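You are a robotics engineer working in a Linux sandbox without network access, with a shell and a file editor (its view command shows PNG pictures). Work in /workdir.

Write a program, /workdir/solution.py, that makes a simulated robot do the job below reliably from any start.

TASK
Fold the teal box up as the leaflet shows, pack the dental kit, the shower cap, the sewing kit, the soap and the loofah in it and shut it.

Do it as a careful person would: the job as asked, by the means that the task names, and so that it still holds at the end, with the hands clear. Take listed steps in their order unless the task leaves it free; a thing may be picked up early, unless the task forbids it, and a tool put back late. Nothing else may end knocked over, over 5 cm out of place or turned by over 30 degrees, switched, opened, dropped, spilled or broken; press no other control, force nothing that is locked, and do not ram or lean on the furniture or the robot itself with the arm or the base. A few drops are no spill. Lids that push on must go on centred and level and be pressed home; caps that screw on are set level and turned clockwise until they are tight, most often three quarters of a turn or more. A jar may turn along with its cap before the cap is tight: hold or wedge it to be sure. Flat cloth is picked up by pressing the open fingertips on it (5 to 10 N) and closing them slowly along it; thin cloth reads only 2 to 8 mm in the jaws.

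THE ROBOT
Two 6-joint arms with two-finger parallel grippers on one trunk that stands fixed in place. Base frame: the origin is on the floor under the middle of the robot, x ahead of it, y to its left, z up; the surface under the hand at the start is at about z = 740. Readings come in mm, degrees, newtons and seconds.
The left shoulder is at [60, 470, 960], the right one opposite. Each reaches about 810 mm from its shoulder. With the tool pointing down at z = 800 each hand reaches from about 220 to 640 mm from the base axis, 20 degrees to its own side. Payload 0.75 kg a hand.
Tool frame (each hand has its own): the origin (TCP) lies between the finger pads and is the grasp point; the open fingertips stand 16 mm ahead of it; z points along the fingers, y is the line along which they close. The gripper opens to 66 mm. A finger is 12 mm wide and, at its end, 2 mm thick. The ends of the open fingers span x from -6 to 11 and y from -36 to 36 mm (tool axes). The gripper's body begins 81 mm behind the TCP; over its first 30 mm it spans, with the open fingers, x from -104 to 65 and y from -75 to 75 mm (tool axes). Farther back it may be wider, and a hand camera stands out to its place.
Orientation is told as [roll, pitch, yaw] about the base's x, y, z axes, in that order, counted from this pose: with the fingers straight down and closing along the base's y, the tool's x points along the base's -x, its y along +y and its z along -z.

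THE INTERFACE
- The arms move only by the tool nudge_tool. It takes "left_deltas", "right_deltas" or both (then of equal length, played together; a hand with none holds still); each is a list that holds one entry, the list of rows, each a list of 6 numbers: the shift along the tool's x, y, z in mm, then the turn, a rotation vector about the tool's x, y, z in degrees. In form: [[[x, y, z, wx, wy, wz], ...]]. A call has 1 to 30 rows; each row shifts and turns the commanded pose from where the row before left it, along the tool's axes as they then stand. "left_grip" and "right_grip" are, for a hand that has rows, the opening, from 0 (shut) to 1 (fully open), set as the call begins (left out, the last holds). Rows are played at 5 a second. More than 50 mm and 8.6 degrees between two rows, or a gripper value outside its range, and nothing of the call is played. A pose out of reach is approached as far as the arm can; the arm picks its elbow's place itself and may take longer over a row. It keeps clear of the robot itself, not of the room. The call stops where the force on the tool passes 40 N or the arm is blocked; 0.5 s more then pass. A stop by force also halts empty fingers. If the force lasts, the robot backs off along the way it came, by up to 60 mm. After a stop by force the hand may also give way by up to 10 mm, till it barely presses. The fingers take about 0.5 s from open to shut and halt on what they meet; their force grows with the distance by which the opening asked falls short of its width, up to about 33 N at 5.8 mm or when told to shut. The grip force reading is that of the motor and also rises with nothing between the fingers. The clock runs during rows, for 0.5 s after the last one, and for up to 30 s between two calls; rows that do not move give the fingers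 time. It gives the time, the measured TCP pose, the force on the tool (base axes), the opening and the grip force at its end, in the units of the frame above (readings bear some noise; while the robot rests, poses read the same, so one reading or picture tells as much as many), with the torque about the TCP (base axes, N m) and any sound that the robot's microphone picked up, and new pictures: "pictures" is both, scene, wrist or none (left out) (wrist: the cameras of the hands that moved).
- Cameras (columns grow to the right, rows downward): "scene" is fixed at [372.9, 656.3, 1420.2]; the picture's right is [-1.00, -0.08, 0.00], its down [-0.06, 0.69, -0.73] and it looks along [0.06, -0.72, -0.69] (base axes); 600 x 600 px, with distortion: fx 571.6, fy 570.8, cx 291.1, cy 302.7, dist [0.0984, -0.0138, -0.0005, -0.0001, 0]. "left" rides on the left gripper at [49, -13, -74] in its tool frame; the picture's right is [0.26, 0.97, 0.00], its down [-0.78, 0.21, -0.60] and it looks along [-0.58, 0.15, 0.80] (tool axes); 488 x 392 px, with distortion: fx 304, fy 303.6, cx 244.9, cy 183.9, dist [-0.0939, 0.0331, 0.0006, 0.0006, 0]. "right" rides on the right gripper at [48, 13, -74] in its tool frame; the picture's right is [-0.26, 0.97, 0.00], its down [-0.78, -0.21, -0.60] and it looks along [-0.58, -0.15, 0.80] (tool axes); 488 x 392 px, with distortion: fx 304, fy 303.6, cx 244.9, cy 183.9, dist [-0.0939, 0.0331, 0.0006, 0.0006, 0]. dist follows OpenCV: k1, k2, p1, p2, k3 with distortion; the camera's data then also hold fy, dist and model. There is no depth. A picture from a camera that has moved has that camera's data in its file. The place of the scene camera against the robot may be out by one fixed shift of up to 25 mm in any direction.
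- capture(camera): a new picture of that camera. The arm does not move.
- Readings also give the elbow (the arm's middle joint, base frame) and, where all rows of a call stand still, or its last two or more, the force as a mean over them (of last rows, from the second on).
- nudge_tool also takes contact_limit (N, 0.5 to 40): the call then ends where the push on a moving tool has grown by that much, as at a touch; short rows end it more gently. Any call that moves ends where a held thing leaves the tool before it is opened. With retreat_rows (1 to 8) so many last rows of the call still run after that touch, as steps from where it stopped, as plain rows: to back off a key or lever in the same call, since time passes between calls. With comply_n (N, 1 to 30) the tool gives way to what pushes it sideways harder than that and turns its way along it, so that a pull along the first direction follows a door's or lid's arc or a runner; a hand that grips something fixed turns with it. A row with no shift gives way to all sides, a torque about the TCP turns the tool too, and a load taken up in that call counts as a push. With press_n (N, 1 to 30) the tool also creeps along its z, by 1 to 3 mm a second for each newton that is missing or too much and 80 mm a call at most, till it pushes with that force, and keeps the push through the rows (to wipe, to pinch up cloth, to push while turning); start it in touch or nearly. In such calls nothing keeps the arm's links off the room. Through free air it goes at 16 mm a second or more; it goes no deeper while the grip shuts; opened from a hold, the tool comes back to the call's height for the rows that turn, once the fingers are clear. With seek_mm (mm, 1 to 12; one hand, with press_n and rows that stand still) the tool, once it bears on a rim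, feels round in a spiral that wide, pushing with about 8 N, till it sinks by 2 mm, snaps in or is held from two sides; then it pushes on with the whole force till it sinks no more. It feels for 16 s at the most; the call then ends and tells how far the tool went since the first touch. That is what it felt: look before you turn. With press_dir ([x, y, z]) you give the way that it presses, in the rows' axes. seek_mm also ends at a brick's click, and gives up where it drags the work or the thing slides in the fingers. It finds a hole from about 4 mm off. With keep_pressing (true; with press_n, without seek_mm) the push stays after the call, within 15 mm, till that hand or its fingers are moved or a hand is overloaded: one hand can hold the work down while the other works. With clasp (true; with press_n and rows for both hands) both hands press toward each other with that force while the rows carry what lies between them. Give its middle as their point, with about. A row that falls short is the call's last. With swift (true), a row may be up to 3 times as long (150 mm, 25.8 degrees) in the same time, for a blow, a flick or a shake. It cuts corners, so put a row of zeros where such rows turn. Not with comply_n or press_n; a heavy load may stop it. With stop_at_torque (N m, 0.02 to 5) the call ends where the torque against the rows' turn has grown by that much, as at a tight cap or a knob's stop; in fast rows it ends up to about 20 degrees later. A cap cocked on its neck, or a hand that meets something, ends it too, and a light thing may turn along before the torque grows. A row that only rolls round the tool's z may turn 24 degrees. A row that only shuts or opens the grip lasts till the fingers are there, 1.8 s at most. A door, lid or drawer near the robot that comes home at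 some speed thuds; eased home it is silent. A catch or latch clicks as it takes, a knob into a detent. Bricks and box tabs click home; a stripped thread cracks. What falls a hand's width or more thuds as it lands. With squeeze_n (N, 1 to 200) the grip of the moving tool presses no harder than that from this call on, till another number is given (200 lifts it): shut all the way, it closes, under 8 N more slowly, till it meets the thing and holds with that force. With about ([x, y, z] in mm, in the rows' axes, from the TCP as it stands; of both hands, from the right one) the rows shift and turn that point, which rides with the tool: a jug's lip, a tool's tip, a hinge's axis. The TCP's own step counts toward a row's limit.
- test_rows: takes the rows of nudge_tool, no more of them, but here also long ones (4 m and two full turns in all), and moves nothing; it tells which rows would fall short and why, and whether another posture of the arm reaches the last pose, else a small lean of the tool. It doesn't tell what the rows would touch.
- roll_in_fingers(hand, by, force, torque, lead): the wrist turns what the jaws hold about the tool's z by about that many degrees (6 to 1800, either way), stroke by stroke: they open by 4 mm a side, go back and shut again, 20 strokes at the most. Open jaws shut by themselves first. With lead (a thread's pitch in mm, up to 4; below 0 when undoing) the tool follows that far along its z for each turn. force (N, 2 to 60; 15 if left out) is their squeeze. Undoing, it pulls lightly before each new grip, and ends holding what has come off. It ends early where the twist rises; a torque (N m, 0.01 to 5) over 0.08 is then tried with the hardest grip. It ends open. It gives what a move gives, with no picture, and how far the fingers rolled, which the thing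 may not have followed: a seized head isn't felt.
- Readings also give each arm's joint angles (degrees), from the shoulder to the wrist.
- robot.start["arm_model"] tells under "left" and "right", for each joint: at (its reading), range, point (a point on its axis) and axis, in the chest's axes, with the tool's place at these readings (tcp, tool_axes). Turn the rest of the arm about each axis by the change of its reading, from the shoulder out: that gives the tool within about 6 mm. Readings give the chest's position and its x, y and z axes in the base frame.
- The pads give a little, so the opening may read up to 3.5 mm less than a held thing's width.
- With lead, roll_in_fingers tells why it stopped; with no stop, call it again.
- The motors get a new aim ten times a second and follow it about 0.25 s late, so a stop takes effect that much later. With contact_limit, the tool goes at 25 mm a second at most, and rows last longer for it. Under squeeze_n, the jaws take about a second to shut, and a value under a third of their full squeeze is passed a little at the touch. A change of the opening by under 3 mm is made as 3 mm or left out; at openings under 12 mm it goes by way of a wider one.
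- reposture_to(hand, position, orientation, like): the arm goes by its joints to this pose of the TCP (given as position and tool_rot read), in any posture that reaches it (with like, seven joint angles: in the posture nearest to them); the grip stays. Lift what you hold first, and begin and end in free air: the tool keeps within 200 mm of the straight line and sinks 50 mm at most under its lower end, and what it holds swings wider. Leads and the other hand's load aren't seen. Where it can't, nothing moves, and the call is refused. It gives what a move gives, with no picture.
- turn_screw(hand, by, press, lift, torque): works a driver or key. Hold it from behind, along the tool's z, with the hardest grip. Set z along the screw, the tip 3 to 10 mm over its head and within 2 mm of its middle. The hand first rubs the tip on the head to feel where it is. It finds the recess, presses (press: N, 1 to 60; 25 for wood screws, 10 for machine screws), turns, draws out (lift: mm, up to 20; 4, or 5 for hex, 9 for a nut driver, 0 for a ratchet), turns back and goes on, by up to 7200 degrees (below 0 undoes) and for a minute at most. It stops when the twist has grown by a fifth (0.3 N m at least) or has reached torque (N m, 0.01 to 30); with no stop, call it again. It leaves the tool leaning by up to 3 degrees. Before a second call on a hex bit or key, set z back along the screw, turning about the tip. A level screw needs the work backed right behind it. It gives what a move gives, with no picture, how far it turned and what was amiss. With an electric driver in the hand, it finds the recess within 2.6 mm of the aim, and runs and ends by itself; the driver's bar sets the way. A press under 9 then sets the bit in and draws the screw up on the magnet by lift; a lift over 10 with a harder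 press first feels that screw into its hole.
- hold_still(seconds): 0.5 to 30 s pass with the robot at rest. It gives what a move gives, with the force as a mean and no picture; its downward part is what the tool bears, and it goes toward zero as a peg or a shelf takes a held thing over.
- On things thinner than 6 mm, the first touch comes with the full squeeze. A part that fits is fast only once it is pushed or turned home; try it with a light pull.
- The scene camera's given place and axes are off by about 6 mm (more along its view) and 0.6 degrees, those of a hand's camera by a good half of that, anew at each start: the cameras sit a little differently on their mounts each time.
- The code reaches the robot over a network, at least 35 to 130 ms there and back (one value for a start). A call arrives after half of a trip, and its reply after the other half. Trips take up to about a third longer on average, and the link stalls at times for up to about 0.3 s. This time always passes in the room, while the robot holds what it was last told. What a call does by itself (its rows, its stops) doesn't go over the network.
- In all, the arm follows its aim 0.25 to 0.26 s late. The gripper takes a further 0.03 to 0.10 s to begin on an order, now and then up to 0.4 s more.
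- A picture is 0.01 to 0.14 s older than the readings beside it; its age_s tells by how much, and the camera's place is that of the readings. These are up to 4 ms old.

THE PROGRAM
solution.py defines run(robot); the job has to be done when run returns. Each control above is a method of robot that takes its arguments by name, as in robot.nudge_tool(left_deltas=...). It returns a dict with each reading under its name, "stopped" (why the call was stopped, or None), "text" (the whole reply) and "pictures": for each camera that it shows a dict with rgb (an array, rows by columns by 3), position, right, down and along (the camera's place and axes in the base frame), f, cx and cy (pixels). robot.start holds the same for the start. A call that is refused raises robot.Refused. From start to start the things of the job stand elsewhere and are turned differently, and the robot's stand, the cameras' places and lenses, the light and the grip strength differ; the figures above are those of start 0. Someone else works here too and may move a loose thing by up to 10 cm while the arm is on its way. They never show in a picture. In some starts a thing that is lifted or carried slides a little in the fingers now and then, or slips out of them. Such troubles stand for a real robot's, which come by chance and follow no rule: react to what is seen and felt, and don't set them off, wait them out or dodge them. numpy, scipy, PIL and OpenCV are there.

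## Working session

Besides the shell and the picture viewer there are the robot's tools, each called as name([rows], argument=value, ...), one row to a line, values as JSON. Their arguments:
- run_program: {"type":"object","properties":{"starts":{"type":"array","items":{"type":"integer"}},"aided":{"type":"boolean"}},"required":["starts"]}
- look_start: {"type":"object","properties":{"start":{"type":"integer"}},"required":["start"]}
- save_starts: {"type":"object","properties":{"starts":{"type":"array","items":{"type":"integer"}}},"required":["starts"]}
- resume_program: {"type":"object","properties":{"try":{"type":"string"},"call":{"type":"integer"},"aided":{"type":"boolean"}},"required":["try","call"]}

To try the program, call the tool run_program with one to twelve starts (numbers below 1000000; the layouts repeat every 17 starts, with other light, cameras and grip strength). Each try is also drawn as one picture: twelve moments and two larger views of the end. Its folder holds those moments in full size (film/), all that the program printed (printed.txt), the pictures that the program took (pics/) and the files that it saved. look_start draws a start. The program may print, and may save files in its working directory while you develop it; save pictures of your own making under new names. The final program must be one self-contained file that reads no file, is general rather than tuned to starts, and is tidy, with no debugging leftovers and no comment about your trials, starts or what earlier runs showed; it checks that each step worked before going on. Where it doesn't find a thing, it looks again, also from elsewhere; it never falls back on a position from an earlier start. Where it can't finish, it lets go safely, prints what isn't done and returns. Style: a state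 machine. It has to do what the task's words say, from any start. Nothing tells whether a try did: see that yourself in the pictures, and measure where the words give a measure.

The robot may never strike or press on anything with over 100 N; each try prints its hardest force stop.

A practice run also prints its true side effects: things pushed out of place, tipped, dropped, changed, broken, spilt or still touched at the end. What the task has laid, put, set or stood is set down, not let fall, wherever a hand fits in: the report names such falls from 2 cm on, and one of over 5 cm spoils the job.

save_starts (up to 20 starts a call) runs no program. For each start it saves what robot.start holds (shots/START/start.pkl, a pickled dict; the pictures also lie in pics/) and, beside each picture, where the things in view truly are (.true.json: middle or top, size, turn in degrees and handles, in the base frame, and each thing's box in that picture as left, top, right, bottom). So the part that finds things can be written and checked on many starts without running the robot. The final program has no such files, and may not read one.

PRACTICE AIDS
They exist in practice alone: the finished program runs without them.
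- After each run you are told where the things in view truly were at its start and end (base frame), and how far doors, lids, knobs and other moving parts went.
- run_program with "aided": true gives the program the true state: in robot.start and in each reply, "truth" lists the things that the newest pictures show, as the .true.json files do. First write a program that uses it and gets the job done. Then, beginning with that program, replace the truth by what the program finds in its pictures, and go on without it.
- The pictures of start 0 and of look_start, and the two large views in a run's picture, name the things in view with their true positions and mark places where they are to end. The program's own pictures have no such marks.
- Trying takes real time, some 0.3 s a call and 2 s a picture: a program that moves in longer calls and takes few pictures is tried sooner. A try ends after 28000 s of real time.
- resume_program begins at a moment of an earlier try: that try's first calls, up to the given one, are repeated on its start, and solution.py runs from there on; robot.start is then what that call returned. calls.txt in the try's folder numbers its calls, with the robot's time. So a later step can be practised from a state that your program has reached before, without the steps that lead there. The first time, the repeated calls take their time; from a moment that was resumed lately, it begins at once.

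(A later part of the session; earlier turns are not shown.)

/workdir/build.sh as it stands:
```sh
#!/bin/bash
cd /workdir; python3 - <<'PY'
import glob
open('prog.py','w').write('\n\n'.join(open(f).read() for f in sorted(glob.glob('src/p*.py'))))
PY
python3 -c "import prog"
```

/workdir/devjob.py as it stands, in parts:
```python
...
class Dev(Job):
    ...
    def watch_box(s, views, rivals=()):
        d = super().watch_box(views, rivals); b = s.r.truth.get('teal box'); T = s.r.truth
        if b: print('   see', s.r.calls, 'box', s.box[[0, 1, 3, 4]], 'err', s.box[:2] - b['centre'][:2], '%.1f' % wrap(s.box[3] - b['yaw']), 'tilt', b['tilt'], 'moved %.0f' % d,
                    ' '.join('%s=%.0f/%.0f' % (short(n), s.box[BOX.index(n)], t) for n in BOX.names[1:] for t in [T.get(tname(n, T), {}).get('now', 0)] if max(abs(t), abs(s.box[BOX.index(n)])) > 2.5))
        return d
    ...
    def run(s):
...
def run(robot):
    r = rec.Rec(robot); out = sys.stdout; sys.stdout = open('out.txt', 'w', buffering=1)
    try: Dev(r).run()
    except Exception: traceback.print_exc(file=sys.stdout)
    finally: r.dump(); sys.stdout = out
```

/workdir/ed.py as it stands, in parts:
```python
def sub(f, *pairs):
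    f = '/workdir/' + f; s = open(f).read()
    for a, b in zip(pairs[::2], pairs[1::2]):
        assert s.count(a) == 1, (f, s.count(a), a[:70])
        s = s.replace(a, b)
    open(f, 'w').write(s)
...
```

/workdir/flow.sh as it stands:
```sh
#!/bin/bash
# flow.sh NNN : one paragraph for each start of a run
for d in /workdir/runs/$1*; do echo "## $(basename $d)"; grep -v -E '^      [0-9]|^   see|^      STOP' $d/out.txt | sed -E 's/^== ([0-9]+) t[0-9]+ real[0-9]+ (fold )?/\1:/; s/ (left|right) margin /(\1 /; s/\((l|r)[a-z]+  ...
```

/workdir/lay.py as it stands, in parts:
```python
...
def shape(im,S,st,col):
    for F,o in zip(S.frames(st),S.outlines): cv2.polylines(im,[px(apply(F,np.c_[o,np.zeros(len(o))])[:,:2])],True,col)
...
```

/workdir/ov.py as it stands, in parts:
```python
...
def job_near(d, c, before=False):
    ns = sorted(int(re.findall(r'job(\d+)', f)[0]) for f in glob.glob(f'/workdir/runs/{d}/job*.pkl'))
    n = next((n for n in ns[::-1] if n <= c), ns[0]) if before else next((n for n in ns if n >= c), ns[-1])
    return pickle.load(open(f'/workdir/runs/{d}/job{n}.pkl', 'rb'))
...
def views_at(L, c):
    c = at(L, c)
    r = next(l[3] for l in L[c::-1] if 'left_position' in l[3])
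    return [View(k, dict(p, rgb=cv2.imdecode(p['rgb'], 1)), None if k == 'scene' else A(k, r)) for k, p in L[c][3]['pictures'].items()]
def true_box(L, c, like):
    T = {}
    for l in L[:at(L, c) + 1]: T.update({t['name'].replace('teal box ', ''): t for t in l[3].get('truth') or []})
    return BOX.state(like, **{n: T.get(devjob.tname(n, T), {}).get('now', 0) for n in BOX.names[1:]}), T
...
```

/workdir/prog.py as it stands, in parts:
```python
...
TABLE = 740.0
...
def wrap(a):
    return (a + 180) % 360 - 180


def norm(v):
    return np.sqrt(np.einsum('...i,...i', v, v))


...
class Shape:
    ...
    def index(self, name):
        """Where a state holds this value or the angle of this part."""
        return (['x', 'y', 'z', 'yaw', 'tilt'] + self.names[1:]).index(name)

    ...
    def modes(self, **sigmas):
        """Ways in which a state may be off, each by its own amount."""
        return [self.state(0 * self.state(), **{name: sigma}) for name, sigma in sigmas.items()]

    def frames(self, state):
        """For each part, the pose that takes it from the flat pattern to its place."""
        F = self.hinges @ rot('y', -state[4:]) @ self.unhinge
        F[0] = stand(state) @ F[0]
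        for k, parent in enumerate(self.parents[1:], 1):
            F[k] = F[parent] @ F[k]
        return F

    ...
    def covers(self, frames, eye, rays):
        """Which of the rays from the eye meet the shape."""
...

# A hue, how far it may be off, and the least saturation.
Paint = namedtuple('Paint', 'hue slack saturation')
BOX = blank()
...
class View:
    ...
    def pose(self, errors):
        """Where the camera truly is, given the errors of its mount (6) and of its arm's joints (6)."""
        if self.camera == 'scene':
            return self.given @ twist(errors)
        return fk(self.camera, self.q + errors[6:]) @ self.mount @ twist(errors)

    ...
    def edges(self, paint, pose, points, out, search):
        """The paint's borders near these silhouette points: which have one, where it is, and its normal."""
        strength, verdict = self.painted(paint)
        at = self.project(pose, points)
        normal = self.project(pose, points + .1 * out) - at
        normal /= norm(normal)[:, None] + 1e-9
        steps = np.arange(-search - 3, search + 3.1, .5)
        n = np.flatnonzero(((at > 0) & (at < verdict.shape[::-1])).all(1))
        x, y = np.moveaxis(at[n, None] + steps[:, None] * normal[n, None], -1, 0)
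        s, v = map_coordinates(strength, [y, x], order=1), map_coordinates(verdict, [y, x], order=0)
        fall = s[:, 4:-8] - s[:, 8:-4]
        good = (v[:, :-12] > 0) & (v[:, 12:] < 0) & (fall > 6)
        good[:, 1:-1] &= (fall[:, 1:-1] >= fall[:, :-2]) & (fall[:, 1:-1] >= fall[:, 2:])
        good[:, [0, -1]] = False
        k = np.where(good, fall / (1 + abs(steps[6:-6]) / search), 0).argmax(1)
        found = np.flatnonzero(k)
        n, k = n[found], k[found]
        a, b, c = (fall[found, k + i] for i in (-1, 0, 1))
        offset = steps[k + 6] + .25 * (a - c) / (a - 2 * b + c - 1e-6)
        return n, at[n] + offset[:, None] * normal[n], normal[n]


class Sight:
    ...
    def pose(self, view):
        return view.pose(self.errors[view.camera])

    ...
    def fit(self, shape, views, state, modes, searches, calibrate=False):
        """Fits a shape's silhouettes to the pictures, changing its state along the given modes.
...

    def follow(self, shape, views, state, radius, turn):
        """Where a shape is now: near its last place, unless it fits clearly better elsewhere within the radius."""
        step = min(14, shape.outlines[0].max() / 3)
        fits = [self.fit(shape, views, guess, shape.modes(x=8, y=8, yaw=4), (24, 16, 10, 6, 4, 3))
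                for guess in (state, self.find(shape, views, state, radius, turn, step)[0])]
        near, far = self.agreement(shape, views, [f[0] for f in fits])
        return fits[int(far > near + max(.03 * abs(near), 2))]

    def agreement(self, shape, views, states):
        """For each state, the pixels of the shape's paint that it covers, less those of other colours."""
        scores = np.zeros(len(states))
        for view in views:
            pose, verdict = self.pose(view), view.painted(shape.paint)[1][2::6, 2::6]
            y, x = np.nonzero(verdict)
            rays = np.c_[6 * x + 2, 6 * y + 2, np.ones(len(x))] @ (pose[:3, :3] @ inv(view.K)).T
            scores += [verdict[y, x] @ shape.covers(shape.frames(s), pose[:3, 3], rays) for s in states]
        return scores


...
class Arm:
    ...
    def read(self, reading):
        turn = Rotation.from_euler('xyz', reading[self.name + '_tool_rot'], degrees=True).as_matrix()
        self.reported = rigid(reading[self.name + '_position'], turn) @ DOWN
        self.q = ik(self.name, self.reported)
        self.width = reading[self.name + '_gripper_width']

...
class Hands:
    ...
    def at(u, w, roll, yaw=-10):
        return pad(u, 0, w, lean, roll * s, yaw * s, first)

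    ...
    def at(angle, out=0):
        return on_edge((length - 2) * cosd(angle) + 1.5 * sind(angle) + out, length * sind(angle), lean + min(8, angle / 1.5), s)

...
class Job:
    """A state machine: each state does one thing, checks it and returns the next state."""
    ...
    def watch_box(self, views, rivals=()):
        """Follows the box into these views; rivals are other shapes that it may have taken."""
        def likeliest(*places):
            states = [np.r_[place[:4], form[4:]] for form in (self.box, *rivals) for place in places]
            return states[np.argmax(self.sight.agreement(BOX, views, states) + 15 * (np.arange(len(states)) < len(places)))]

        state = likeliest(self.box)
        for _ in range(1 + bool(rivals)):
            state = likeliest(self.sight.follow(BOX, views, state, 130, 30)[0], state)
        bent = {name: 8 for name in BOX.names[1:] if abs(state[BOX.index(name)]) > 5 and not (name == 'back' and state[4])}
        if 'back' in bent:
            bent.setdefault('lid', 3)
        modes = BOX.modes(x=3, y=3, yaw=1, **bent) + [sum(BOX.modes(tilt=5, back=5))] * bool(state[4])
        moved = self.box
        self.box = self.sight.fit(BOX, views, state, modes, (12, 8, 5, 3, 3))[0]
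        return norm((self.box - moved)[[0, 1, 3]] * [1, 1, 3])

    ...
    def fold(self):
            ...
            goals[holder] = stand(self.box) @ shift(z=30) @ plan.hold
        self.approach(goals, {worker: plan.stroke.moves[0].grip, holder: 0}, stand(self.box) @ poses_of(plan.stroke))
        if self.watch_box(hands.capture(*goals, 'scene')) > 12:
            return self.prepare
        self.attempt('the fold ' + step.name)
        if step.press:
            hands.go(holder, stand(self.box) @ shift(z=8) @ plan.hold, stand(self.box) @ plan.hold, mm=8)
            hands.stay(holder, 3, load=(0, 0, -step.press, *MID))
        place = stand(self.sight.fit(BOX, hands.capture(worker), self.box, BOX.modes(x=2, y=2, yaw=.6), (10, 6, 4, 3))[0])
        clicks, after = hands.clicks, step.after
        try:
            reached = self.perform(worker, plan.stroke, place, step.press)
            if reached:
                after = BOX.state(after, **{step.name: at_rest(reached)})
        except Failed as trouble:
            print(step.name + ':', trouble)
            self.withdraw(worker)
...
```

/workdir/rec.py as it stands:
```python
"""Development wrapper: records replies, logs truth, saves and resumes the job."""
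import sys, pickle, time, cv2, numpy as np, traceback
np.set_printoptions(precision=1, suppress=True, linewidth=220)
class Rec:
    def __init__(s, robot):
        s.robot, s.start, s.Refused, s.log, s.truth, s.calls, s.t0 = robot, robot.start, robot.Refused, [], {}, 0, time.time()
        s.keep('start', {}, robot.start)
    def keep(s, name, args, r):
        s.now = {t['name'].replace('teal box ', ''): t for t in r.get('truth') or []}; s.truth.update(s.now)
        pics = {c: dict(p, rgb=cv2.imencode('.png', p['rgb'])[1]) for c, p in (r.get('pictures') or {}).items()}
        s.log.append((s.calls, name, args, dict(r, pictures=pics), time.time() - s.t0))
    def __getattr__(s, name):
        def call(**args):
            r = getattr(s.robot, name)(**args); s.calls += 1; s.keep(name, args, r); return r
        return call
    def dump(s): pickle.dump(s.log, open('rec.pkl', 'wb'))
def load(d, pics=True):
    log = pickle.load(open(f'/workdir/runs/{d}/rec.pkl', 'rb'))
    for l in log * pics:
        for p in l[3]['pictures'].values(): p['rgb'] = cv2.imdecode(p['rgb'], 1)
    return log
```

View /workdir/v/a.png

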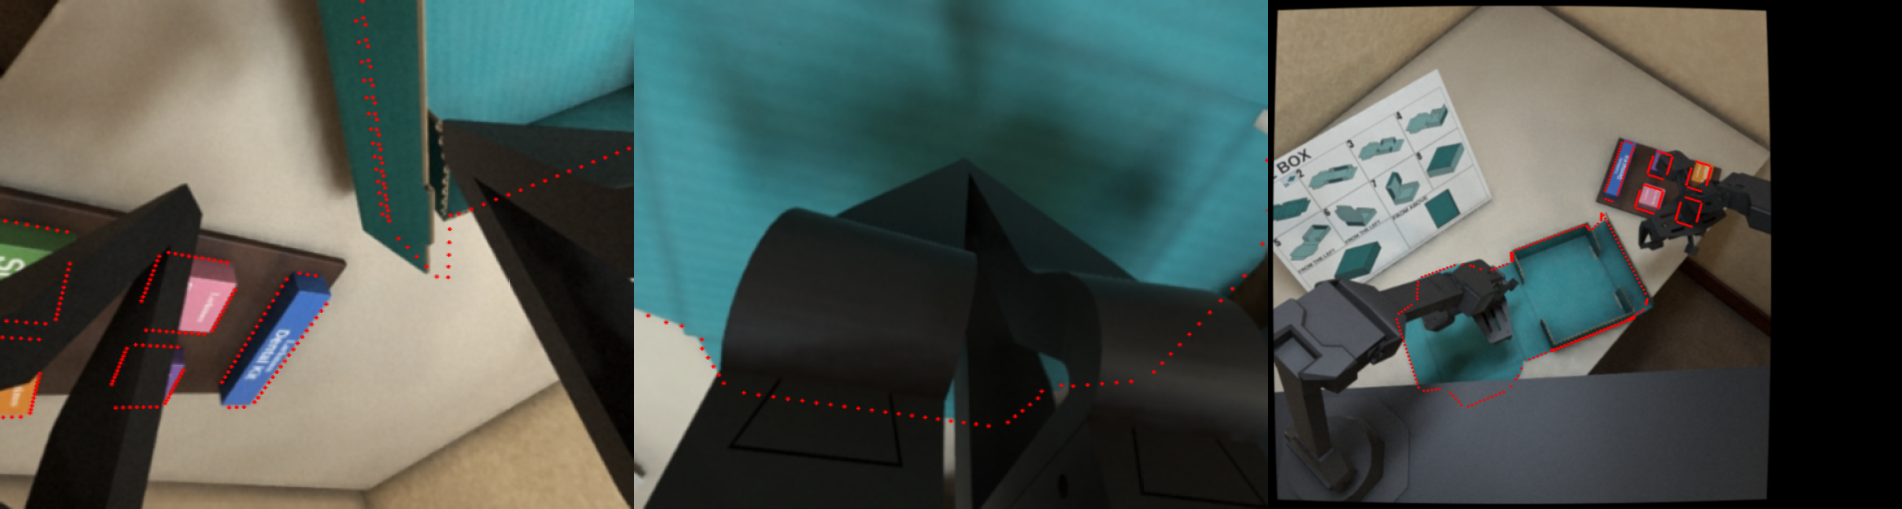

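```bash
cd /workdir && cat ed.py && python3 - <<'EOF'
from ed import *
sub('p3', """        normal /= norm(normal)[:, None] + 1e-9
        steps""", """        coarse = np.clip(300 / norm(points - pose[:3, 3]), 1, 3)[:, None]
        normal *= coarse / (norm(normal)[:, None] + 1e-9)
        steps""")
sub('p3', "return n, at[n] + offset[:, None] * normal[n], normal[n]", "return n, at[n] + offset[:, None] * normal[n], normal[n] / coarse[n] ** 2")
sub('p3', '''"""The paint's borders near these silhouette points: which have one, where it is, and its normal."""''', '''"""The paint's borders near these silhouette points: which have one, where it is, and its normal (shorter from close by)."""''')
sub('p3', "def follow(self, shape, views, state, radius, turn):", "def follow(self, shape, views, state, radius, turn, bends=[]):")
sub('p3', "shape.modes(x=8, y=8, yaw=4), (24", "shape.modes(x=8, y=8, yaw=4) + bends, (24")
sub('p3', "scores += [verdict[y, x] @ shape.covers(shape.frames(s), pose[:3, 3], rays) for s in states]",
 "weight = np.clip((pose[2, 3] - TABLE - 50) / 220, .2, 1) ** 2\n            scores += [weight * verdict[y, x] @ shape.covers(shape.frames(s), pose[:3, 3], rays) for s in states]")
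EOF
./build.sh; cat dream.py fake.py | head -220
```

```text
def sub(f, *pairs):
    f = '/workdir/' + f; s = open(f).read()
    for a, b in zip(pairs[::2], pairs[1::2]):
        assert s.count(a) == 1, (f, s.count(a), a[:70])
        s = s.replace(a, b)
    open(f, 'w').write(s)
def block(f, start, end, new):
    f = '/workdir/' + f; s = open(f).read(); assert s.count(start) == 1, (f, s.count(start), start)
    i = s.index(start); j = s.index(end, i + 1) if end else len(s)
    open(f, 'w').write(s[:i] + new + s[j:])
"""The state machine on a kinematic robot with ideal perception and ideal folds."""
import sys, time, pickle, traceback
import prog
from prog import *
from fake import Fake
from world import BOX as BX, BOARD as BD, LEAF
np.set_printoptions(precision=0, suppress=True, linewidth=200)
LAY = pickle.load(open('layouts.pkl', 'rb'))
Arm.setpoint = lambda s, M, load: M
Hands.capture = lambda s, *c: (setattr(s.robot, 'pics', s.robot.pics + len(c)), [])[1]
Sight.fit = lambda s, shape, views, state, *a: (state, 0, 999)
Sight.follow = lambda s, shape, views, state, *a: (state.copy(), 0, 999)
Sight.agreement = lambda s, shape, views, states: np.zeros(len(states))
class Robot(Fake):
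    pics = 0
    def nudge_tool(s, **k):
        r = super().nudge_tool(**k)
        for h in HANDS:
            if k.get(h + '_grip') == 0:
                s.w[h] = 2.5
                if k.get('squeeze_n') == ITEM_SQUEEZE:
                    it = min(s.job.items.values(), key=lambda i: norm(i.state[:3] - s.cmd[h][:3, 3]))
                    s.w[h] = it.shape.size[int(abs(stand(it.state)[:3, 1] @ s.cmd[h][:3, 1]) > .7)] - 2
            s.low = min(getattr(s, 'low', 99), reach(h, s.cmd[h]))
        s.clicks = 1
        return dict(s.reply(), text='click')
class Dream(Job):
    def survey(s):
        n = s.n; s.box = BOX.state(x=BX[n][0], y=BX[n][1], yaw=BX[n][2]); s.board = BOARD.state(x=BD[n][0], y=BD[n][1], yaw=BD[n][2])
        for name, shape in ITEMS.items():
            t = LAY[n][1].get(name)
            if t: s.items[name] = Item(shape, shape.state(x=t['centre'][0], y=t['centre'][1], z=748, yaw=t['yaw']))
            else: s.done.add(name); s.say('NO ' + name)
        s.furnish(np.array([*LEAF[n][:2], TABLE, LEAF[n][2]]))
        return s.choose
    def say(s, t): s.log.append(t)
    def push_board(s, goal, tol): s.say('board%s' % (goal - s.board[:2])); super().push_board(goal, tol); s.say('left%.0f' % norm(goal - s.board[:2]))
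    def slide_along(s, hand, path, press, push):
        super().slide_along(hand, path, press, push); s.say('%s:%s%.0f' % ('drag' if press > 5 else 'push', hand[0], np.degrees(np.arccos(-path[0][2, 2]))))
        if press < 5:
            d = path[-1][:2, 3] - path[0][:2, 3]; d *= 1 - 12 / norm(d); s.board[:2] += d
            for it in s.items.values(): it.state[:2] += d
    def move_box(s):
        r = super().move_box(); s.say('->%s' % s.box[[0, 1, 3, 4]]); return r
    def fold(s):
        s.say('%s:%s%.0f' % (''.join(w[0] for w in s.step.name.split('_')), s.plan.hand[0].upper(), s.plan.margin)); return super().fold()
    def pack(s):
        n = next(n for n in ITEMS if n not in s.done); r = super().pack()
        if r == s.pack: s.say(n[:2] + ('' if in_box(s.items[n], s.box) else '~'))
        return r
    def recover(s, t): s.say('TROUBLE(%s)' % t); return super().recover(t)
if __name__ == '__main__':
    import io, contextlib
    for n in map(int, sys.argv[1:]):
        r = Robot(n); t = time.time(); j = Dream(r); r.job = j; j.n = n; j.log = []
        try:
            with contextlib.redirect_stdout(io.StringIO()): j.run()
        except Exception: traceback.print_exc()
        print(n, ' '.join(j.log).replace('. ', ' ').replace('.]', ']').replace('  ', ' '), '| DONE' if 'shut' in j.done else '| FAIL', 'sim %.0f calls %d pics %d cpu %.0f low %.0f' % (r.t, r.calls // 2, r.pics, time.time() - t, r.low), flush=True)
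"""Kinematic stand-in for the robot: no pictures after the start."""
import prog, pickle, numpy as np
from prog import *
class Fake:
    class Refused(Exception): pass
    def __init__(s, n):
        s.start = pickle.load(open(f'/workdir/shots/{n % 17}/start.pkl', 'rb')); s.t = 0; s.calls = 0
        s.cmd = {h: Arm(h, s.start).reported for h in HANDS}; s.w = {h: 66. for h in HANDS}; s.trace = []
    def reply(s):
        s.calls += 1; r = dict(s.start, pictures={}, text='', stopped=None, time=s.t)
        for h, M in s.cmd.items():
            r[h + '_position'] = M[:3, 3].tolist(); r[h + '_tool_rot'] = Rotation.from_matrix((M @ DOWN)[:3, :3]).as_euler('xyz', degrees=True).tolist(); r[h + '_gripper_width'] = s.w[h]
        return r
    def capture(s, camera): return s.reply()
    def reposture_to(s, **k): return s.reply()
    def nudge_tool(s, **k):
        for h in HANDS:
            for row in k.get(h + '_deltas', [[]])[0]:
                assert norm(np.array(row[:3])) <= 50 and norm(np.array(row[3:])) <= 8.6
                s.cmd[h] = s.cmd[h] @ twist(np.array(row)); n = len(k[h + '_deltas'][0])
            if h + '_grip' in k: s.w[h] = 66 * k[h + '_grip']
        s.t += .2 * n + .6
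        return s.reply()
if __name__ == '__main__':
    import time
    for n in range(17):
        r = Fake(n); t = time.time()
        try: prog.run(r)
        except Failed as e: print(e)
        print(n, 'sim %.0f calls %d cpu %.1f' % (r.t, r.calls, time.time() - t))Traceback (most recent call last):
  File "<stdin>", line 2, in <module>
  File "/workdir/ed.py", line 2, in sub
    f = '/workdir/' + f; s = open(f).read()
                             ~~~~^^^
FileNotFoundError: [Errno 2] No such file or directory: '/workdir/p3'
```

```bash
cd /workdir && cat > ed.py <<'EOF'
import glob
def path(f): return glob.glob('/workdir/src/%s_*.py' % f)[0] if len(f) == 2 else '/workdir/' + f
def sub(f, *pairs):
    f = path(f); s = open(f).read()
    for a, b in zip(pairs[::2], pairs[1::2]):
        assert s.count(a) == 1, (f, s.count(a), a[:70])
        s = s.replace(a, b)
    open(f, 'w').write(s)
def block(f, start, end, new):
    f = path(f); s = open(f).read(); assert s.count(start) == 1, (f, s.count(start), start)
    i = s.index(start); j = s.index(end, i + 1) if end else len(s)
    open(f, 'w').write(s[:i] + new + s[j:])
EOF
python3 - <<'EOF'
from ed import *
sub('p3', """        normal /= norm(normal)[:, None] + 1e-9
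        steps""", """        coarse = np.clip(300 / norm(points - pose[:3, 3]), 1, 3)[:, None]
        normal *= coarse / (norm(normal)[:, None] + 1e-9)
        steps""")
sub('p3', "return n, at[n] + offset[:, None] * normal[n], normal[n]", "return n, at[n] + offset[:, None] * normal[n], normal[n] / coarse[n] ** 2")
sub('p3', '''"""The paint's borders near these silhouette points: which have one, where it is, and its normal."""''', '''"""The paint's borders near these silhouette points: which have one, where it is, and its normal (shorter from close by)."""''')
sub('p3', "def follow(self, shape, views, state, radius, turn):", "def follow(self, shape, views, state, radius, turn, bends=[]):")
sub('p3', "shape.modes(x=8, y=8, yaw=4), (24", "shape.modes(x=8, y=8, yaw=4) + bends, (24")
sub('p3', "scores += [verdict[y, x] @ shape.covers(shape.frames(s), pose[:3, 3], rays) for s in states]",
 "weight = np.clip((pose[2, 3] - TABLE - 50) / 220, .2, 1) ** 2\n            scores += [weight * verdict[y, x] @ shape.covers(shape.frames(s), pose[:3, 3], rays) for s in states]")
sub('p2', '''# A hue, how far''', '''def bends(state):
    """The ways in which the creases of the box in this state may be off."""
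    bent = {name: 8 for name in BOX.names[1:] if abs(state[BOX.index(name)]) > 5}
    linked = []
    if 'top' in bent or 'inner' in bent:
        linked.append(BOX.modes(top=20, inner=-20))
    if state[4]:
        linked.append(BOX.modes(tilt=bent.pop('back', 8), back=8))
    elif 'back' in bent:
        bent.setdefault('lid', 3)
    return BOX.modes(**bent) + list(map(sum, linked))


# A hue, how far''')
block('p8', "        state = likeliest(self.box)\n", "        return norm((self.box - moved)", '''        state = likeliest(self.box)
        for _ in range(1 + bool(rivals)):
            state = likeliest(self.sight.follow(BOX, views, state, 130, 30, bends(state))[0], state)
        moved = self.box
        self.box = self.sight.fit(BOX, views, state, BOX.modes(x=3, y=3, yaw=1) + bends(state), (12, 8, 5, 3, 3))[0]
''')
sub('p8', "BOX.modes(x=2, y=2, yaw=.6), (10, 6, 4, 3))[0])", "BOX.modes(x=2, y=2, yaw=.6) + bends(self.box), (10, 6, 4, 3))[0])")
sub('devjob.py', "        d = super().watch_box(views, rivals); b", "        s.r.seen.append((s.r.calls, len(views), s.box.copy(), list(rivals))); d = super().watch_box(views, rivals); b")
sub('rec.py', "        s.keep('start'", "        s.seen = []; s.keep('start'", "def dump(s): pickle.dump(s.log, open('rec.pkl', 'wb'))", "def dump(s): pickle.dump(s.log, open('rec.pkl', 'wb')); pickle.dump(s.seen, open('seen.pkl', 'wb'))")
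EOF
./build.sh; cat > vb.py <<'EOF'
"""vb.py run... : watch_box again on every group of captures, from the job saved before / after it"""
import sys
from ov import *
tot = []
for d in sys.argv[1:]:
    L = rec.load(d, False); groups = []
    for l in L:
        if l[1] == 'capture' and l[0] > 21:
            if groups and groups[-1][-1] == l[0] - 1: groups[-1].append(l[0])
            else: groups.append([l[0]])
    for g in groups:
        if len(g) < 2: continue
        J = job_near(d, g[-1], True); j = Job.__new__(Job); j.__dict__.update(J)
        V = [v for c in g for v in views_at(L, c)]
        if V[-1].camera != 'scene': continue
        tb, T = true_box(L, g[-1], j.box); b = T['teal box']; old = j.box.copy()
        t = time.time(); j.watch_box(V)
        f = lambda s: '%s %.1f ang %.1f' % (s[:2] - b['centre'][:2], wrap(s[3] - b['yaw']), abs(s - tb)[5:].max())
        print(d, g[-1], 'old', f(old), ' new', f(j.box), (j.box - tb)[5:].round().astype(int), '%.1fs' % (time.time() - t))
EOF
python3 vb.py 065_start2 063_start2
```

```text
065_start2 266 old [ 6.8 -0.5] -0.1 ang 58.8  new [ 6.2 -2.7] -0.3 ang 31.1 [ -1  29 -31   0   0   0  -1  -3   2   0  -9  -1   4   0] 0.3s
065_start2 270 old [ 6.8 -0.5] -0.1 ang 58.8  new [ 8.2 -6.2] -0.0 ang 45.0 [  1  42 -45   0   0   0  -1  -2   2   0 -11  -1   4   0] 0.3s
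065_start2 296 old [ 12.  -14.2] -0.2 ang 38.1  new [ 11.6 -14.5] -0.3 ang 45.0 [ 12  41 -45   0   0   0  -1  -1   2   0   0   0   4   0] 0.3s
065_start2 301 old [ 12.  -14.2] -0.2 ang 38.1  new [ 10.7 -14.8] -0.5 ang 20.8 [ 12  20 -21   0   0   0  -1  -1   2   0  -6   0   4   0] 0.3s
065_start2 326 old [  5.  -23.2] -3.2 ang 37.8  new [ 18.2 -31.7] -0.4 ang 51.2 [ 51  46 -41   0   0   0  -1  -1  11   0   3  -1   5   0] 0.3s
063_start2 25 old [ 8.3 -1.6] -0.4 ang 0.0  new [ 7.8 -1.9] -0.4 ang 0.0 [0 0 0 0 0 0 0 0 0 0 0 0 0 0] 0.2s
063_start2 52 old [ 8.1 -2. ] -0.2 ang 0.7  new [ 8.  -2.1] -0.2 ang 0.6 [0 0 0 0 0 0 1 0 0 0 0 0 0 0] 0.3s
063_start2 70 old [ 8.1 -2. ] -0.2 ang 0.7  new [ 8.1 -2.4] -0.3 ang 2.0 [ 0  0  0  0  0  0 -1  0  2  0  0  0  0  0] 0.2s
063_start2 79 old [ 8.  -1.5] -0.2 ang 0.4  new [ 8.  -1.5] -0.2 ang 0.5 [0 0 0 0 0 0 0 0 0 0 0 0 0 0] 0.3s
063_start2 83 old [ 8.  -1.5] -0.2 ang 0.4  new [ 8.7 -0.2] 0.0 ang 2.7 [0 0 0 0 0 0 3 0 0 0 0 0 0 0] 0.2s
063_start2 109 old [ 7.2 -1.1] -0.5 ang 2.2  new [ 7.2 -1.1] -0.5 ang 2.0 [ 0  0  0  0  0  0  1 -1  1  0  1  2  1  0] 0.3s
063_start2 114 old [ 7.2 -1.1] -0.5 ang 2.2  new [ 8.8 -2.1] -0.2 ang 3.6 [ 0  0  0  0  0  0  1 -1 -1  0  2 -4  1  0] 0.3s
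063_start2 133 old [ 8.2 -0.9] 0.0 ang 1.4  new [ 8.2 -0.8] 0.0 ang 2.0 [ 0  0  0  0  0  0  1  2 -1  0  1  0 -1  0] 0.3s
063_start2 138 old [ 8.2 -0.9] 0.0 ang 1.4  new [ 8.6 -1.8] -0.1 ang 2.3 [ 0  0  0  0  0  0  0  2 -1  0  1 -1  0  0] 0.3s
063_start2 158 old [ 8.7 -1.6] 0.4 ang 3.3  new [ 8.8 -1.7] 0.4 ang 3.7 [0 0 0 0 0 0 0 4 0 0 1 3 0 0] 0.3s
063_start2 161 old [ 8.7 -1.6] 0.4 ang 3.3  new [ 9.3 -2.8] 0.4 ang 3.6 [ 0  0  0  0  0  0 -1  4  0  0  3  3 -1  0] 0.2s
063_start2 170 old [ 8.8 -2. ] 0.2 ang 2.8  new [ 8.8 -1.9] 0.2 ang 2.5 [ 0  0  0  0  0  0  0  3  0  0  1  1 -1  0] 0.3s
063_start2 174 old [ 8.8 -2. ] 0.2 ang 2.8  new [ 5.7 -4.1] -0.7 ang 3.9 [ 0  0  0  0  0  0 -3  4 -1  0 -3 -1 -1  0] 0.3s
063_start2 194 old [ 7.7 -1.8] 0.5 ang 1.6  new [ 7.7 -1.8] 0.5 ang 1.6 [0 0 0 0 0 0 1 0 0 0 1 2 0 0] 0.3s
063_start2 199 old [ 7.7 -1.8] 0.5 ang 1.6  new [ 7.3 -1.6] 0.2 ang 11.1 [  0   0   0   0   0   0   0   0   1   0 -11   2   0   0] 0.3s
063_start2 219 old [ 8.7 -2. ] -0.7 ang 1.6  new [ 8.9 -2. ] -0.7 ang 1.6 [0 0 0 0 0 0 0 2 1 0 1 2 1 0] 0.3s
063_start2 222 old [ 8.7 -2. ] -0.7 ang 1.6  new [ 8.6 -2.9] -0.5 ang 12.8 [  0   0   0   0   0   0  -1   1   1   0 -13   2   1   0] 0.2s
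063_start2 231 old [ 5.8 -1.7] -0.8 ang 11.9  new [ 7.3 -1.3] -0.5 ang 2.9 [ 0  0  0  0  0  0  0 -2  3  0  3  0  0  0] 0.3s
063_start2 235 old [ 5.8 -1.7] -0.8 ang 11.9  new [ 6.4 -0.1] -0.4 ang 14.7 [  0   0   0   0   0   0   0  -3   2   0 -15   7   0   0] 0.3s
063_start2 262 old [ 6.8 -0.5] -0.1 ang 58.8  new [ 7.1 -0.8] -0.1 ang 76.0 [ 10  54 -76   0   0   0   0   0   1   0 -11  -1   9   0] 0.3s
063_start2 266 old [ 6.8 -0.5] -0.1 ang 58.8  new [ 6.4 -2.3] -0.1 ang 55.9 [ 10  35 -56   0   0   0  -1  -3   2   0 -11  -1   4   0] 0.3s
063_start2 294 old [ 7.  -0.8] -0.0 ang 58.8  new [ 6.9 -0.8] -0.0 ang 59.5 [ -4  58 -59   0   0   0  -1   0   1   0 -10  -3   4   0] 0.3s
063_start2 298 old [ 7.  -0.8] -0.0 ang 58.8  new [ 6.  -2.2] -0.2 ang 52.1 [ -5  52 -52   0   0   0  -1  -1   2   0 -10  -1   4   0] 0.3s
063_start2 324 old [7.3 0.2] -0.1 ang 61.2  new [7.3 0.1] -0.1 ang 57.5 [ -4  57 -58   0   0   0  -1   1   1   0  -9   5   7   0] 0.3s
063_start2 328 old [7.3 0.2] -0.1 ang 61.2  new [ 5.9 -0.7] -0.4 ang 55.3 [ -5  52 -55   0   0   0  -1  -1   1   0 -10   2   5   0] 0.3s
063_start2 354 old [7.3 0.2] -0.1 ang 62.0  new [ 7.  -0.7] -0.3 ang 56.8 [ -2  53 -57   0   0   0   0   2   1   0  -9   0   4   0] 0.3s
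```

```bash
cd /workdir && echo '{"troubles": 2, "folds": 2, "real": 1700}' > cfg.json
```

```text
(no output)
```

run_program(starts=[0,4,15,2], aided=true)

```text
start 0: the program ran to its end; ended at 839 s after 507 calls; force stops 4, the hardest at 58 N; side effects: none; picture: runs/066_start0/film.png
truly, at the start (base frame, mm): teal box middle [330.0, 3.0, 741.0], turned -4.0 degrees; dental kit middle [268.0, -315.0, 758.0], turned 85.0 degrees; teal box inside top [330.0, 5.0, 743.0], turned -4.0 degrees; shower cap middle [346.0, -369.0, 758.0], turned 85.0 degrees; sewing kit middle [353.0, -274.0, 756.0], turned 85.0 degrees; soap middle [433.0, -376.0, 757.0], turned 85.0 degrees; loofah middle [441.0, -281.0, 759.0], turned 85.0 degrees; sundries board middle [359.0, -322.0, 744.0], turned 85.0 degrees; teal box left side middle [203.0, 12.0, 741.0], turned to 0.0 degrees (shut 90.0, open 0.0); teal box front wall middle [322.0, -109.0, 741.0], turned to -0.0 degrees (shut 90.0, open 0.0); teal box left front ear middle [195.0, -100.0, 741.0], turned to -0.0 degrees (shut 90.0, open 0.0); teal box wall top middle [320.0, -138.0, 741.0], turned to -0.0 degrees (shut 90.0, open 0.0); teal box back wall middle [338.0, 115.0, 741.0], turned to -0.0 degrees (shut 90.0, open 0.0); teal box inner wall middle [318.0, -166.0, 741.0], turned to -0.0 degrees (shut 90.0, open 0.0); teal box left back ear middle [212.0, 123.0, 741.0], turned to 0.0 degrees (shut 90.0, open 0.0); teal box right side middle [457.0, -6.0, 741.0], turned to 0.0 degrees (shut 90.0, open 0.0)
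truly, at the end (base frame, mm): teal box middle [535.0, 216.0, 788.0], turned 123.0 degrees; dental kit middle [268.0, -315.0, 758.0], turned 85.0 degrees; teal box inside top [533.0, 214.0, 789.0], turned 123.0 degrees; shower cap middle [346.0, -369.0, 758.0], turned 85.0 degrees; sewing kit middle [353.0, -274.0, 756.0], turned 85.0 degrees; loofah middle [441.0, -281.0, 759.0], turned 85.0 degrees; teal box lid flap middle [276.0, 49.0, 742.0], turned to -0.2 degrees (shut 90.0, open 0.0); teal box right lid wing middle [308.0, 183.0, 761.0], turned to 96.2 degrees (shut 90.0, open 0.0); teal box wall top middle [571.0, 238.0, 877.0], turned to 81.1 degrees (shut 90.0, open 0.0); teal box lid middle [362.0, 105.0, 742.0], turned to 0.0 degrees (shut 90.0, open 0.0); teal box left lid wing middle [410.0, 23.0, 761.0], turned to 97.5 degrees (shut 90.0, open 0.0); teal box left side middle [578.0, 123.0, 810.0], turned to 89.8 degrees (shut 90.0, open 0.0); teal box inner wall middle [579.0, 244.0, 854.0], turned to 98.0 degrees (shut 90.0, open 0.0); teal box front wall middle [585.0, 248.0, 857.0], turned to 89.5 degrees (shut 90.0, open 0.0); teal box left back ear middle [504.0, 109.0, 765.0], turned to 88.9 degrees (shut 90.0, open 0.0); teal box right side middle [468.0, 294.0, 810.0], turned to 89.5 degrees (shut 90.0, open 0.0)
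truly, parts that move: teal box left side turns from 90 (shut) to 0 (open) degrees: 0 at the start, 0 to 161.1 on the way, 89.8 at the end; teal box front wall turns from 90 (shut) to 0 (open) degrees: -0 at the start, -1 to 90.5 on the way, 89.5 at the end; teal box left front ear turns from 90 (shut) to 0 (open) degrees: -0 at the start, -77.7 to 158.6 on the way, 89.6 at the end; teal box wall top turns from 90 (shut) to 0 (open) degrees: -0 at the start, -0.4 to 101.5 on the way, 81.1 at the end; teal box back wall turns from 90 (shut) to 0 (open) degrees: -0 at the start, -3 to 91.4 on the way, 32.8 at the end; teal box inner wall turns from 90 (shut) to 0 (open) degrees: -0 at the start, -0 to 109.8 on the way, 98 at the end; teal box left back ear turns from 90 (shut) to 0 (open) degrees: 0 at the start, -77.7 to 159.7 on the way, 88.9 at the end; teal box right side turns from 90 (shut) to 0 (open) degrees: 0 at the start, 0 to 160.5 on the way, 89.5 at the end

start 4: the program ran to its end; ended at 489 s after 312 calls; force stops 1, the hardest at 40 N; side effects: none; picture: runs/066_start4/film.png
truly, at the start (base frame, mm): teal box middle [421.0, 94.0, 741.0], turned 26.0 degrees; dental kit middle [503.0, -210.0, 758.0], turned -2.0 degrees; teal box inside top [420.0, 96.0, 743.0], turned 26.0 degrees; shower cap middle [453.0, -291.0, 758.0], turned -2.0 degrees; sewing kit middle [549.0, -293.0, 756.0], turned -2.0 degrees; soap middle [451.0, -379.0, 757.0], turned -2.0 degrees; loofah middle [547.0, -381.0, 759.0], turned -2.0 degrees; sundries board middle [501.0, -302.0, 744.0], turned -2.0 degrees; teal box left side middle [307.0, 37.0, 741.0], turned to 0.0 degrees (shut 90.0, open 0.0); teal box left front ear middle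 [357.0, -63.0, 741.0], turned to -0.0 degrees (shut 90.0, open 0.0); teal box front wall middle [471.0, -6.0, 741.0], turned to -0.0 degrees (shut 90.0, open 0.0); teal box wall top middle [484.0, -32.0, 741.0], turned to -0.0 degrees (shut 90.0, open 0.0); teal box left back ear middle [257.0, 138.0, 741.0], turned to 0.0 degrees (shut 90.0, open 0.0); teal box inner wall middle [496.0, -58.0, 741.0], turned to -0.0 degrees (shut 90.0, open 0.0); teal box back wall middle [371.0, 195.0, 741.0], turned to -0.0 degrees (shut 90.0, open 0.0); teal box right side middle [535.0, 151.0, 741.0], turned to 0.0 degrees (shut 90.0, open 0.0)
truly, at the end (base frame, mm): teal box middle [379.0, 46.0, 742.0], turned -12.0 degrees; dental kit middle [503.0, -210.0, 758.0], turned -2.0 degrees; teal box inside top [379.0, 47.0, 743.0], turned -12.0 degrees; shower cap middle [453.0, -291.0, 758.0], turned -2.0 degrees; sewing kit middle [549.0, -293.0, 756.0], turned -2.0 degrees; soap middle [451.0, -379.0, 757.0], turned -2.0 degrees; loofah middle [547.0, -381.0, 759.0], turned -2.0 degrees; teal box inner wall middle [357.0, -54.0, 803.0], turned to 82.5 degrees (shut 90.0, open 0.0); teal box right side middle [478.0, 24.0, 767.0], turned to 89.7 degrees (shut 90.0, open 0.0); teal box right front ear middle [431.0, -52.0, 767.0], turned to 88.8 degrees (shut 90.0, open 0.0); teal box wall top middle [353.0, -71.0, 785.0], turned to 6.9 degrees (shut 90.0, open 0.0); teal box right back ear middle [468.0, 111.0, 767.0], turned to 89.5 degrees (shut 90.0, open 0.0); teal box front wall middle [357.0, -54.0, 762.0], turned to 52.1 degrees (shut 90.0, open 0.0); teal box back wall middle [403.0, 155.0, 742.0], turned to -0.0 degrees (shut 90.0, open 0.0); sundries board middle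 [501.0, -302.0, 744.0], turned -2.0 degrees; teal box left front ear middle [290.0, -21.0, 767.0], turned to 87.1 degrees (shut 90.0, open 0.0)
truly, parts that move: teal box left side turns from 90 (shut) to 0 (open) degrees: 0 at the start, 0 to 159.9 on the way, 89.6 at the end; teal box left front ear turns from 90 (shut) to 0 (open) degrees: -0 at the start, -74.8 to 151.2 on the way, 87.1 at the end; teal box front wall turns from 90 (shut) to 0 (open) degrees: -0 at the start, -0.4 to 90.7 on the way, 52.1 at the end; teal box wall top turns from 90 (shut) to 0 (open) degrees: -0 at the start, -5.8 to 23.1 on the way, 6.9 at the end; teal box left back ear turns from 90 (shut) to 0 (open) degrees: 0 at the start, -74.8 to 160.6 on the way, 90.3 at the end; teal box inner wall turns from 90 (shut) to 0 (open) degrees: -0 at the start, -0 to 140.7 on the way, 82.5 at the end; teal box back wall turns from 90 (shut) to 0 (open) degrees: -0 at the start, -9.3 to 2.4 on the way, -0 at the end; teal box right side turns from 90 (shut) to 0 (open) degrees: 0 at the start, 0 to 160.6 on the way, 89.7 at the end

start 15: the program ran to its end; ended at 512 s after 321 calls; force stops 0; side effects: none; picture: runs/066_start15/film.png
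truly, at the start (base frame, mm): teal box middle [381.0, 82.0, 741.0], turned 17.0 degrees; dental kit middle [558.0, -394.0, 758.0], turned -118.0 degrees; teal box inside top [380.0, 84.0, 743.0], turned 17.0 degrees; shower cap middle [508.0, -314.0, 758.0], turned -118.0 degrees; sewing kit middle [463.0, -399.0, 756.0], turned -118.0 degrees; soap middle [430.0, -273.0, 757.0], turned -118.0 degrees; loofah middle [385.0, -358.0, 759.0], turned -118.0 degrees; teal box left front ear middle [293.0, -63.0, 741.0], turned to -0.0 degrees (shut 90.0, open 0.0); teal box left side middle [259.0, 44.0, 741.0], turned to 0.0 degrees (shut 90.0, open 0.0); teal box front wall middle [414.0, -25.0, 741.0], turned to -0.0 degrees (shut 90.0, open 0.0); teal box wall top middle [423.0, -53.0, 741.0], turned to -0.0 degrees (shut 90.0, open 0.0); teal box inner wall middle [432.0, -80.0, 741.0], turned to -0.0 degrees (shut 90.0, open 0.0); teal box left back ear middle [226.0, 151.0, 741.0], turned to 0.0 degrees (shut 90.0, open 0.0); teal box back wall middle [347.0, 189.0, 741.0], turned to -0.0 degrees (shut 90.0, open 0.0); teal box right front ear middle [536.0, 13.0, 741.0], turned to -0.0 degrees (shut 90.0, open 0.0); teal box right side middle [502.0, 120.0, 741.0], turned to 0.0 degrees (shut 90.0, open 0.0)
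truly, at the end (base frame, mm): teal box middle [367.0, 162.0, 742.0], turned 165.0 degrees; dental kit middle [558.0, -394.0, 758.0], turned -118.0 degrees; teal box inside top [367.0, 161.0, 743.0], turned 165.0 degrees; shower cap middle [508.0, -314.0, 758.0], turned -118.0 degrees; sewing kit middle [463.0, -399.0, 756.0], turned -118.0 degrees; soap middle [430.0, -273.0, 757.0], turned -118.0 degrees; loofah middle [385.0, -358.0, 759.0], turned -118.0 degrees; teal box right back ear middle [268.0, 102.0, 774.0], turned to 87.8 degrees (shut 90.0, open 0.0); teal box right front ear middle [312.0, 264.0, 774.0], turned to 88.4 degrees (shut 90.0, open 0.0); teal box right side middle [263.0, 191.0, 766.0], turned to 74.8 degrees (shut 90.0, open 0.0); teal box inner wall middle [395.0, 264.0, 749.0], turned to 24.0 degrees (shut 90.0, open 0.0); teal box wall top middle [402.0, 291.0, 753.0], turned to 154.7 degrees (shut 90.0, open 0.0); teal box front wall middle [396.0, 270.0, 747.0], turned to 11.6 degrees (shut 90.0, open 0.0); teal box right lid wing middle [197.0, -22.0, 742.0], turned to 0.1 degrees (shut 90.0, open 0.0); teal box left front ear middle [465.0, 222.0, 773.0], turned to 91.5 degrees (shut 90.0, open 0.0); teal box back wall middle [338.0, 54.0, 742.0], turned to -0.1 degrees (shut 90.0, open 0.0)
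truly, parts that move: teal box left front ear turns from 90 (shut) to 0 (open) degrees: -0 at the start, -78.1 to 162.9 on the way, 91.5 at the end; teal box left side turns from 90 (shut) to 0 (open) degrees: 0 at the start, 0 to 160.9 on the way, 76.4 at the end; teal box front wall turns from 90 (shut) to 0 (open) degrees: -0 at the start, -0 to 53.7 on the way, 11.6 at the end; teal box wall top turns from 90 (shut) to 0 (open) degrees: -0 at the start, -0 to 155 on the way, 154.7 at the end; teal box inner wall turns from 90 (shut) to 0 (open) degrees: -0 at the start, -0 to 25.4 on the way, 24 at the end; teal box left back ear turns from 90 (shut) to 0 (open) degrees: 0 at the start, -78.1 to 156.9 on the way, 89.1 at the end; teal box back wall turns from 90 (shut) to 0 (open) degrees: -0 at the start, -1.1 to 0.2 on the way, -0.1 at the end; teal box right front ear turns from 90 (shut) to 0 (open) degrees: -0 at the start, -76 to 155.2 on the way, 88.4 at the end

start 2: the program ran to its end; ended at 571 s after 352 calls; force stops 2, the hardest at 43 N; side effects: sundries board was pushed out of place; picture: runs/066_start2/film.png
truly, at the start (base frame, mm): teal box middle [274.0, 194.0, 741.0], turned 43.0 degrees; dental kit middle [569.0, 12.0, 758.0], turned -25.0 degrees; teal box inside top [273.0, 196.0, 743.0], turned 43.0 degrees; shower cap middle [490.0, -42.0, 758.0], turned -25.0 degrees; sewing kit middle [577.0, -82.0, 756.0], turned -25.0 degrees; soap middle [453.0, -122.0, 757.0], turned -25.0 degrees; loofah middle [540.0, -162.0, 759.0], turned -25.0 degrees; teal box front wall middle [350.0, 112.0, 741.0], turned to -0.0 degrees (shut 90.0, open 0.0); teal box wall top middle [370.0, 91.0, 741.0], turned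 to -0.0 degrees (shut 90.0, open 0.0); teal box left front ear middle [257.0, 26.0, 741.0], turned to -0.0 degrees (shut 90.0, open 0.0); teal box inner wall middle [389.0, 70.0, 741.0], turned to -0.0 degrees (shut 90.0, open 0.0); teal box right front ear middle [444.0, 198.0, 741.0], turned to -0.0 degrees (shut 90.0, open 0.0); teal box left side middle [181.0, 108.0, 741.0], turned to 0.0 degrees (shut 90.0, open 0.0); sundries board middle [530.0, -71.0, 744.0], turned -25.0 degrees; teal box right side middle [368.0, 281.0, 741.0], turned to 0.0 degrees (shut 90.0, open 0.0); teal box back wall middle [198.0, 277.0, 741.0], turned to -0.0 degrees (shut 90.0, open 0.0)
truly, at the end (base frame, mm): teal box middle [355.0, 69.0, 742.0], turned 18.0 degrees; dental kit middle [647.0, -78.0, 758.0], turned -23.0 degrees; teal box inside top [355.0, 71.0, 743.0], turned 18.0 degrees; shower cap middle [571.0, -136.0, 758.0], turned -23.0 degrees; sewing kit middle [660.0, -173.0, 756.0], turned -23.0 degrees; soap middle [537.0, -217.0, 757.0], turned -23.0 degrees; loofah middle [626.0, -254.0, 759.0], turned -23.0 degrees; teal box left side middle [259.0, 38.0, 767.0], turned to 90.0 degrees (shut 90.0, open 0.0); teal box left front ear middle [312.0, -32.0, 767.0], turned to 90.9 degrees (shut 90.0, open 0.0); teal box right back ear middle [400.0, 172.0, 769.0], turned to 89.7 degrees (shut 90.0, open 0.0); teal box inner wall middle [389.0, -35.0, 808.0], turned to 61.3 degrees (shut 90.0, open 0.0); teal box left back ear middle [260.0, 126.0, 767.0], turned to 89.4 degrees (shut 90.0, open 0.0); teal box wall top middle [393.0, -46.0, 784.0], turned to 8.9 degrees (shut 90.0, open 0.0); teal box right lid wing middle [397.0, 317.0, 742.0], turned to 0.1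 degrees (shut 90.0, open 0.0); teal box front wall middle [387.0, -29.0, 761.0], turned to 50.5 degrees (shut 90.0, open 0.0); teal box right side middle [453.0, 101.0, 767.0], turned to 86.5 degrees (shut 90.0, open 0.0)
truly, parts that move: teal box front wall turns from 90 (shut) to 0 (open) degrees: -0 at the start, -2.4 to 90.5 on the way, 50.5 at the end; teal box wall top turns from 90 (shut) to 0 (open) degrees: -0 at the start, -0.2 to 22.6 on the way, 8.9 at the end; teal box left front ear turns from 90 (shut) to 0 (open) degrees: -0 at the start, -76 to 161.6 on the way, 90.9 at the end; teal box inner wall turns from 90 (shut) to 0 (open) degrees: -0 at the start, -0 to 116.9 on the way, 61.3 at the end; teal box right front ear turns from 90 (shut) to 0 (open) degrees: -0 at the start, -67.8 to 158 on the way, 89.6 at the end; teal box left side turns from 90 (shut) to 0 (open) degrees: 0 at the start, 0 to 160.3 on the way, 90 at the end; teal box right side turns from 90 (shut) to 0 (open) degrees: 0 at the start, 0 to 158.8 on the way, 86.5 at the end; teal box back wall turns from 90 (shut) to 0 (open) degrees: -0 at the start, -0.7 to 1.8 on the way, -0.4 at the end
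```

```bash
cd /workdir; ./flow.sh 066
```

```text
## 066_start0
0:survey 26:right(r18) 60:mv 72:left(l14) 108:rfe(l19) 133:lfe(l28) 160:rbe(l28) 185:lbe(l28) 208:mv 220:front(r28) 253:inner(r28) 286:tabs(r28) 301:back(r28) 328:mv 342:rwing(l28) 374:lwing(r28) 405:mv 417:flap(r28) flap: stopped in row 2 (right hand): F 40 N 446:flap(r28) flap: stopped in row 3 (right hand): F 40 N 477:flap(r27) flap: stopped in row 3 (right hand): F 40 N == end 507 t838 real1253 ['back', 'front', 'inner', 'left', 'lbe', 'lfe', 'lwing', 'right', 'rbe', 'rfe', 'rwing', 'tabs'] 
## 066_start15
0:survey 25:right(l27) 57:mv 70:left(r28) 100:rfe(l28) 124:rbe(l28) 147:mv 159:lfe(l28) 185:lbe(l28) 208:front(l28) 240:inner(l28) inner: the card is not between the jaws 270:inner(l28) inner: the card is not between the jaws 296:inner(l28) inner: the card is not between the jaws == end 321 t511 real770 ['front', 'left', 'lbe', 'lfe', 'right', 'rbe', 'rfe'] 
## 066_start2
0:survey 21:right(l28) 53:mv 53:make_room 68:mv 81:left(r28) 112:rfe(l28) 138:lfe(r28) 162:mv 174:rbe(l28) 198:lbe(l23) 222:mv 234:front(r28) 266:inner(r28) inner: stopped in row 5 (left hand): F 43 N 291:inner(r28) inner: the card is not between the jaws 322:inner(r28) inner: the card is not between the jaws == end 352 t571 real881 ['front', 'left', 'lbe', 'lfe', 'right', 'rbe', 'rfe'] 
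## 066_start4
0:survey 21:right(l28) 52:left(r27) 84:lfe(r28) 107:rbe(l28) 130:mv 142:rfe(r24) 166:lbe(l28) 191:front(r28) 223:inner(r28) inner: stopped in row 5 (right hand): F 40 N 249:inner(r28) inner: the card is not between the jaws 283:inner(r27) inner: the card is not between the jaws == end 312 t489 real763 ['front', 'left', 'lbe', 'lfe', 'right', 'rbe', 'rfe'] 
```

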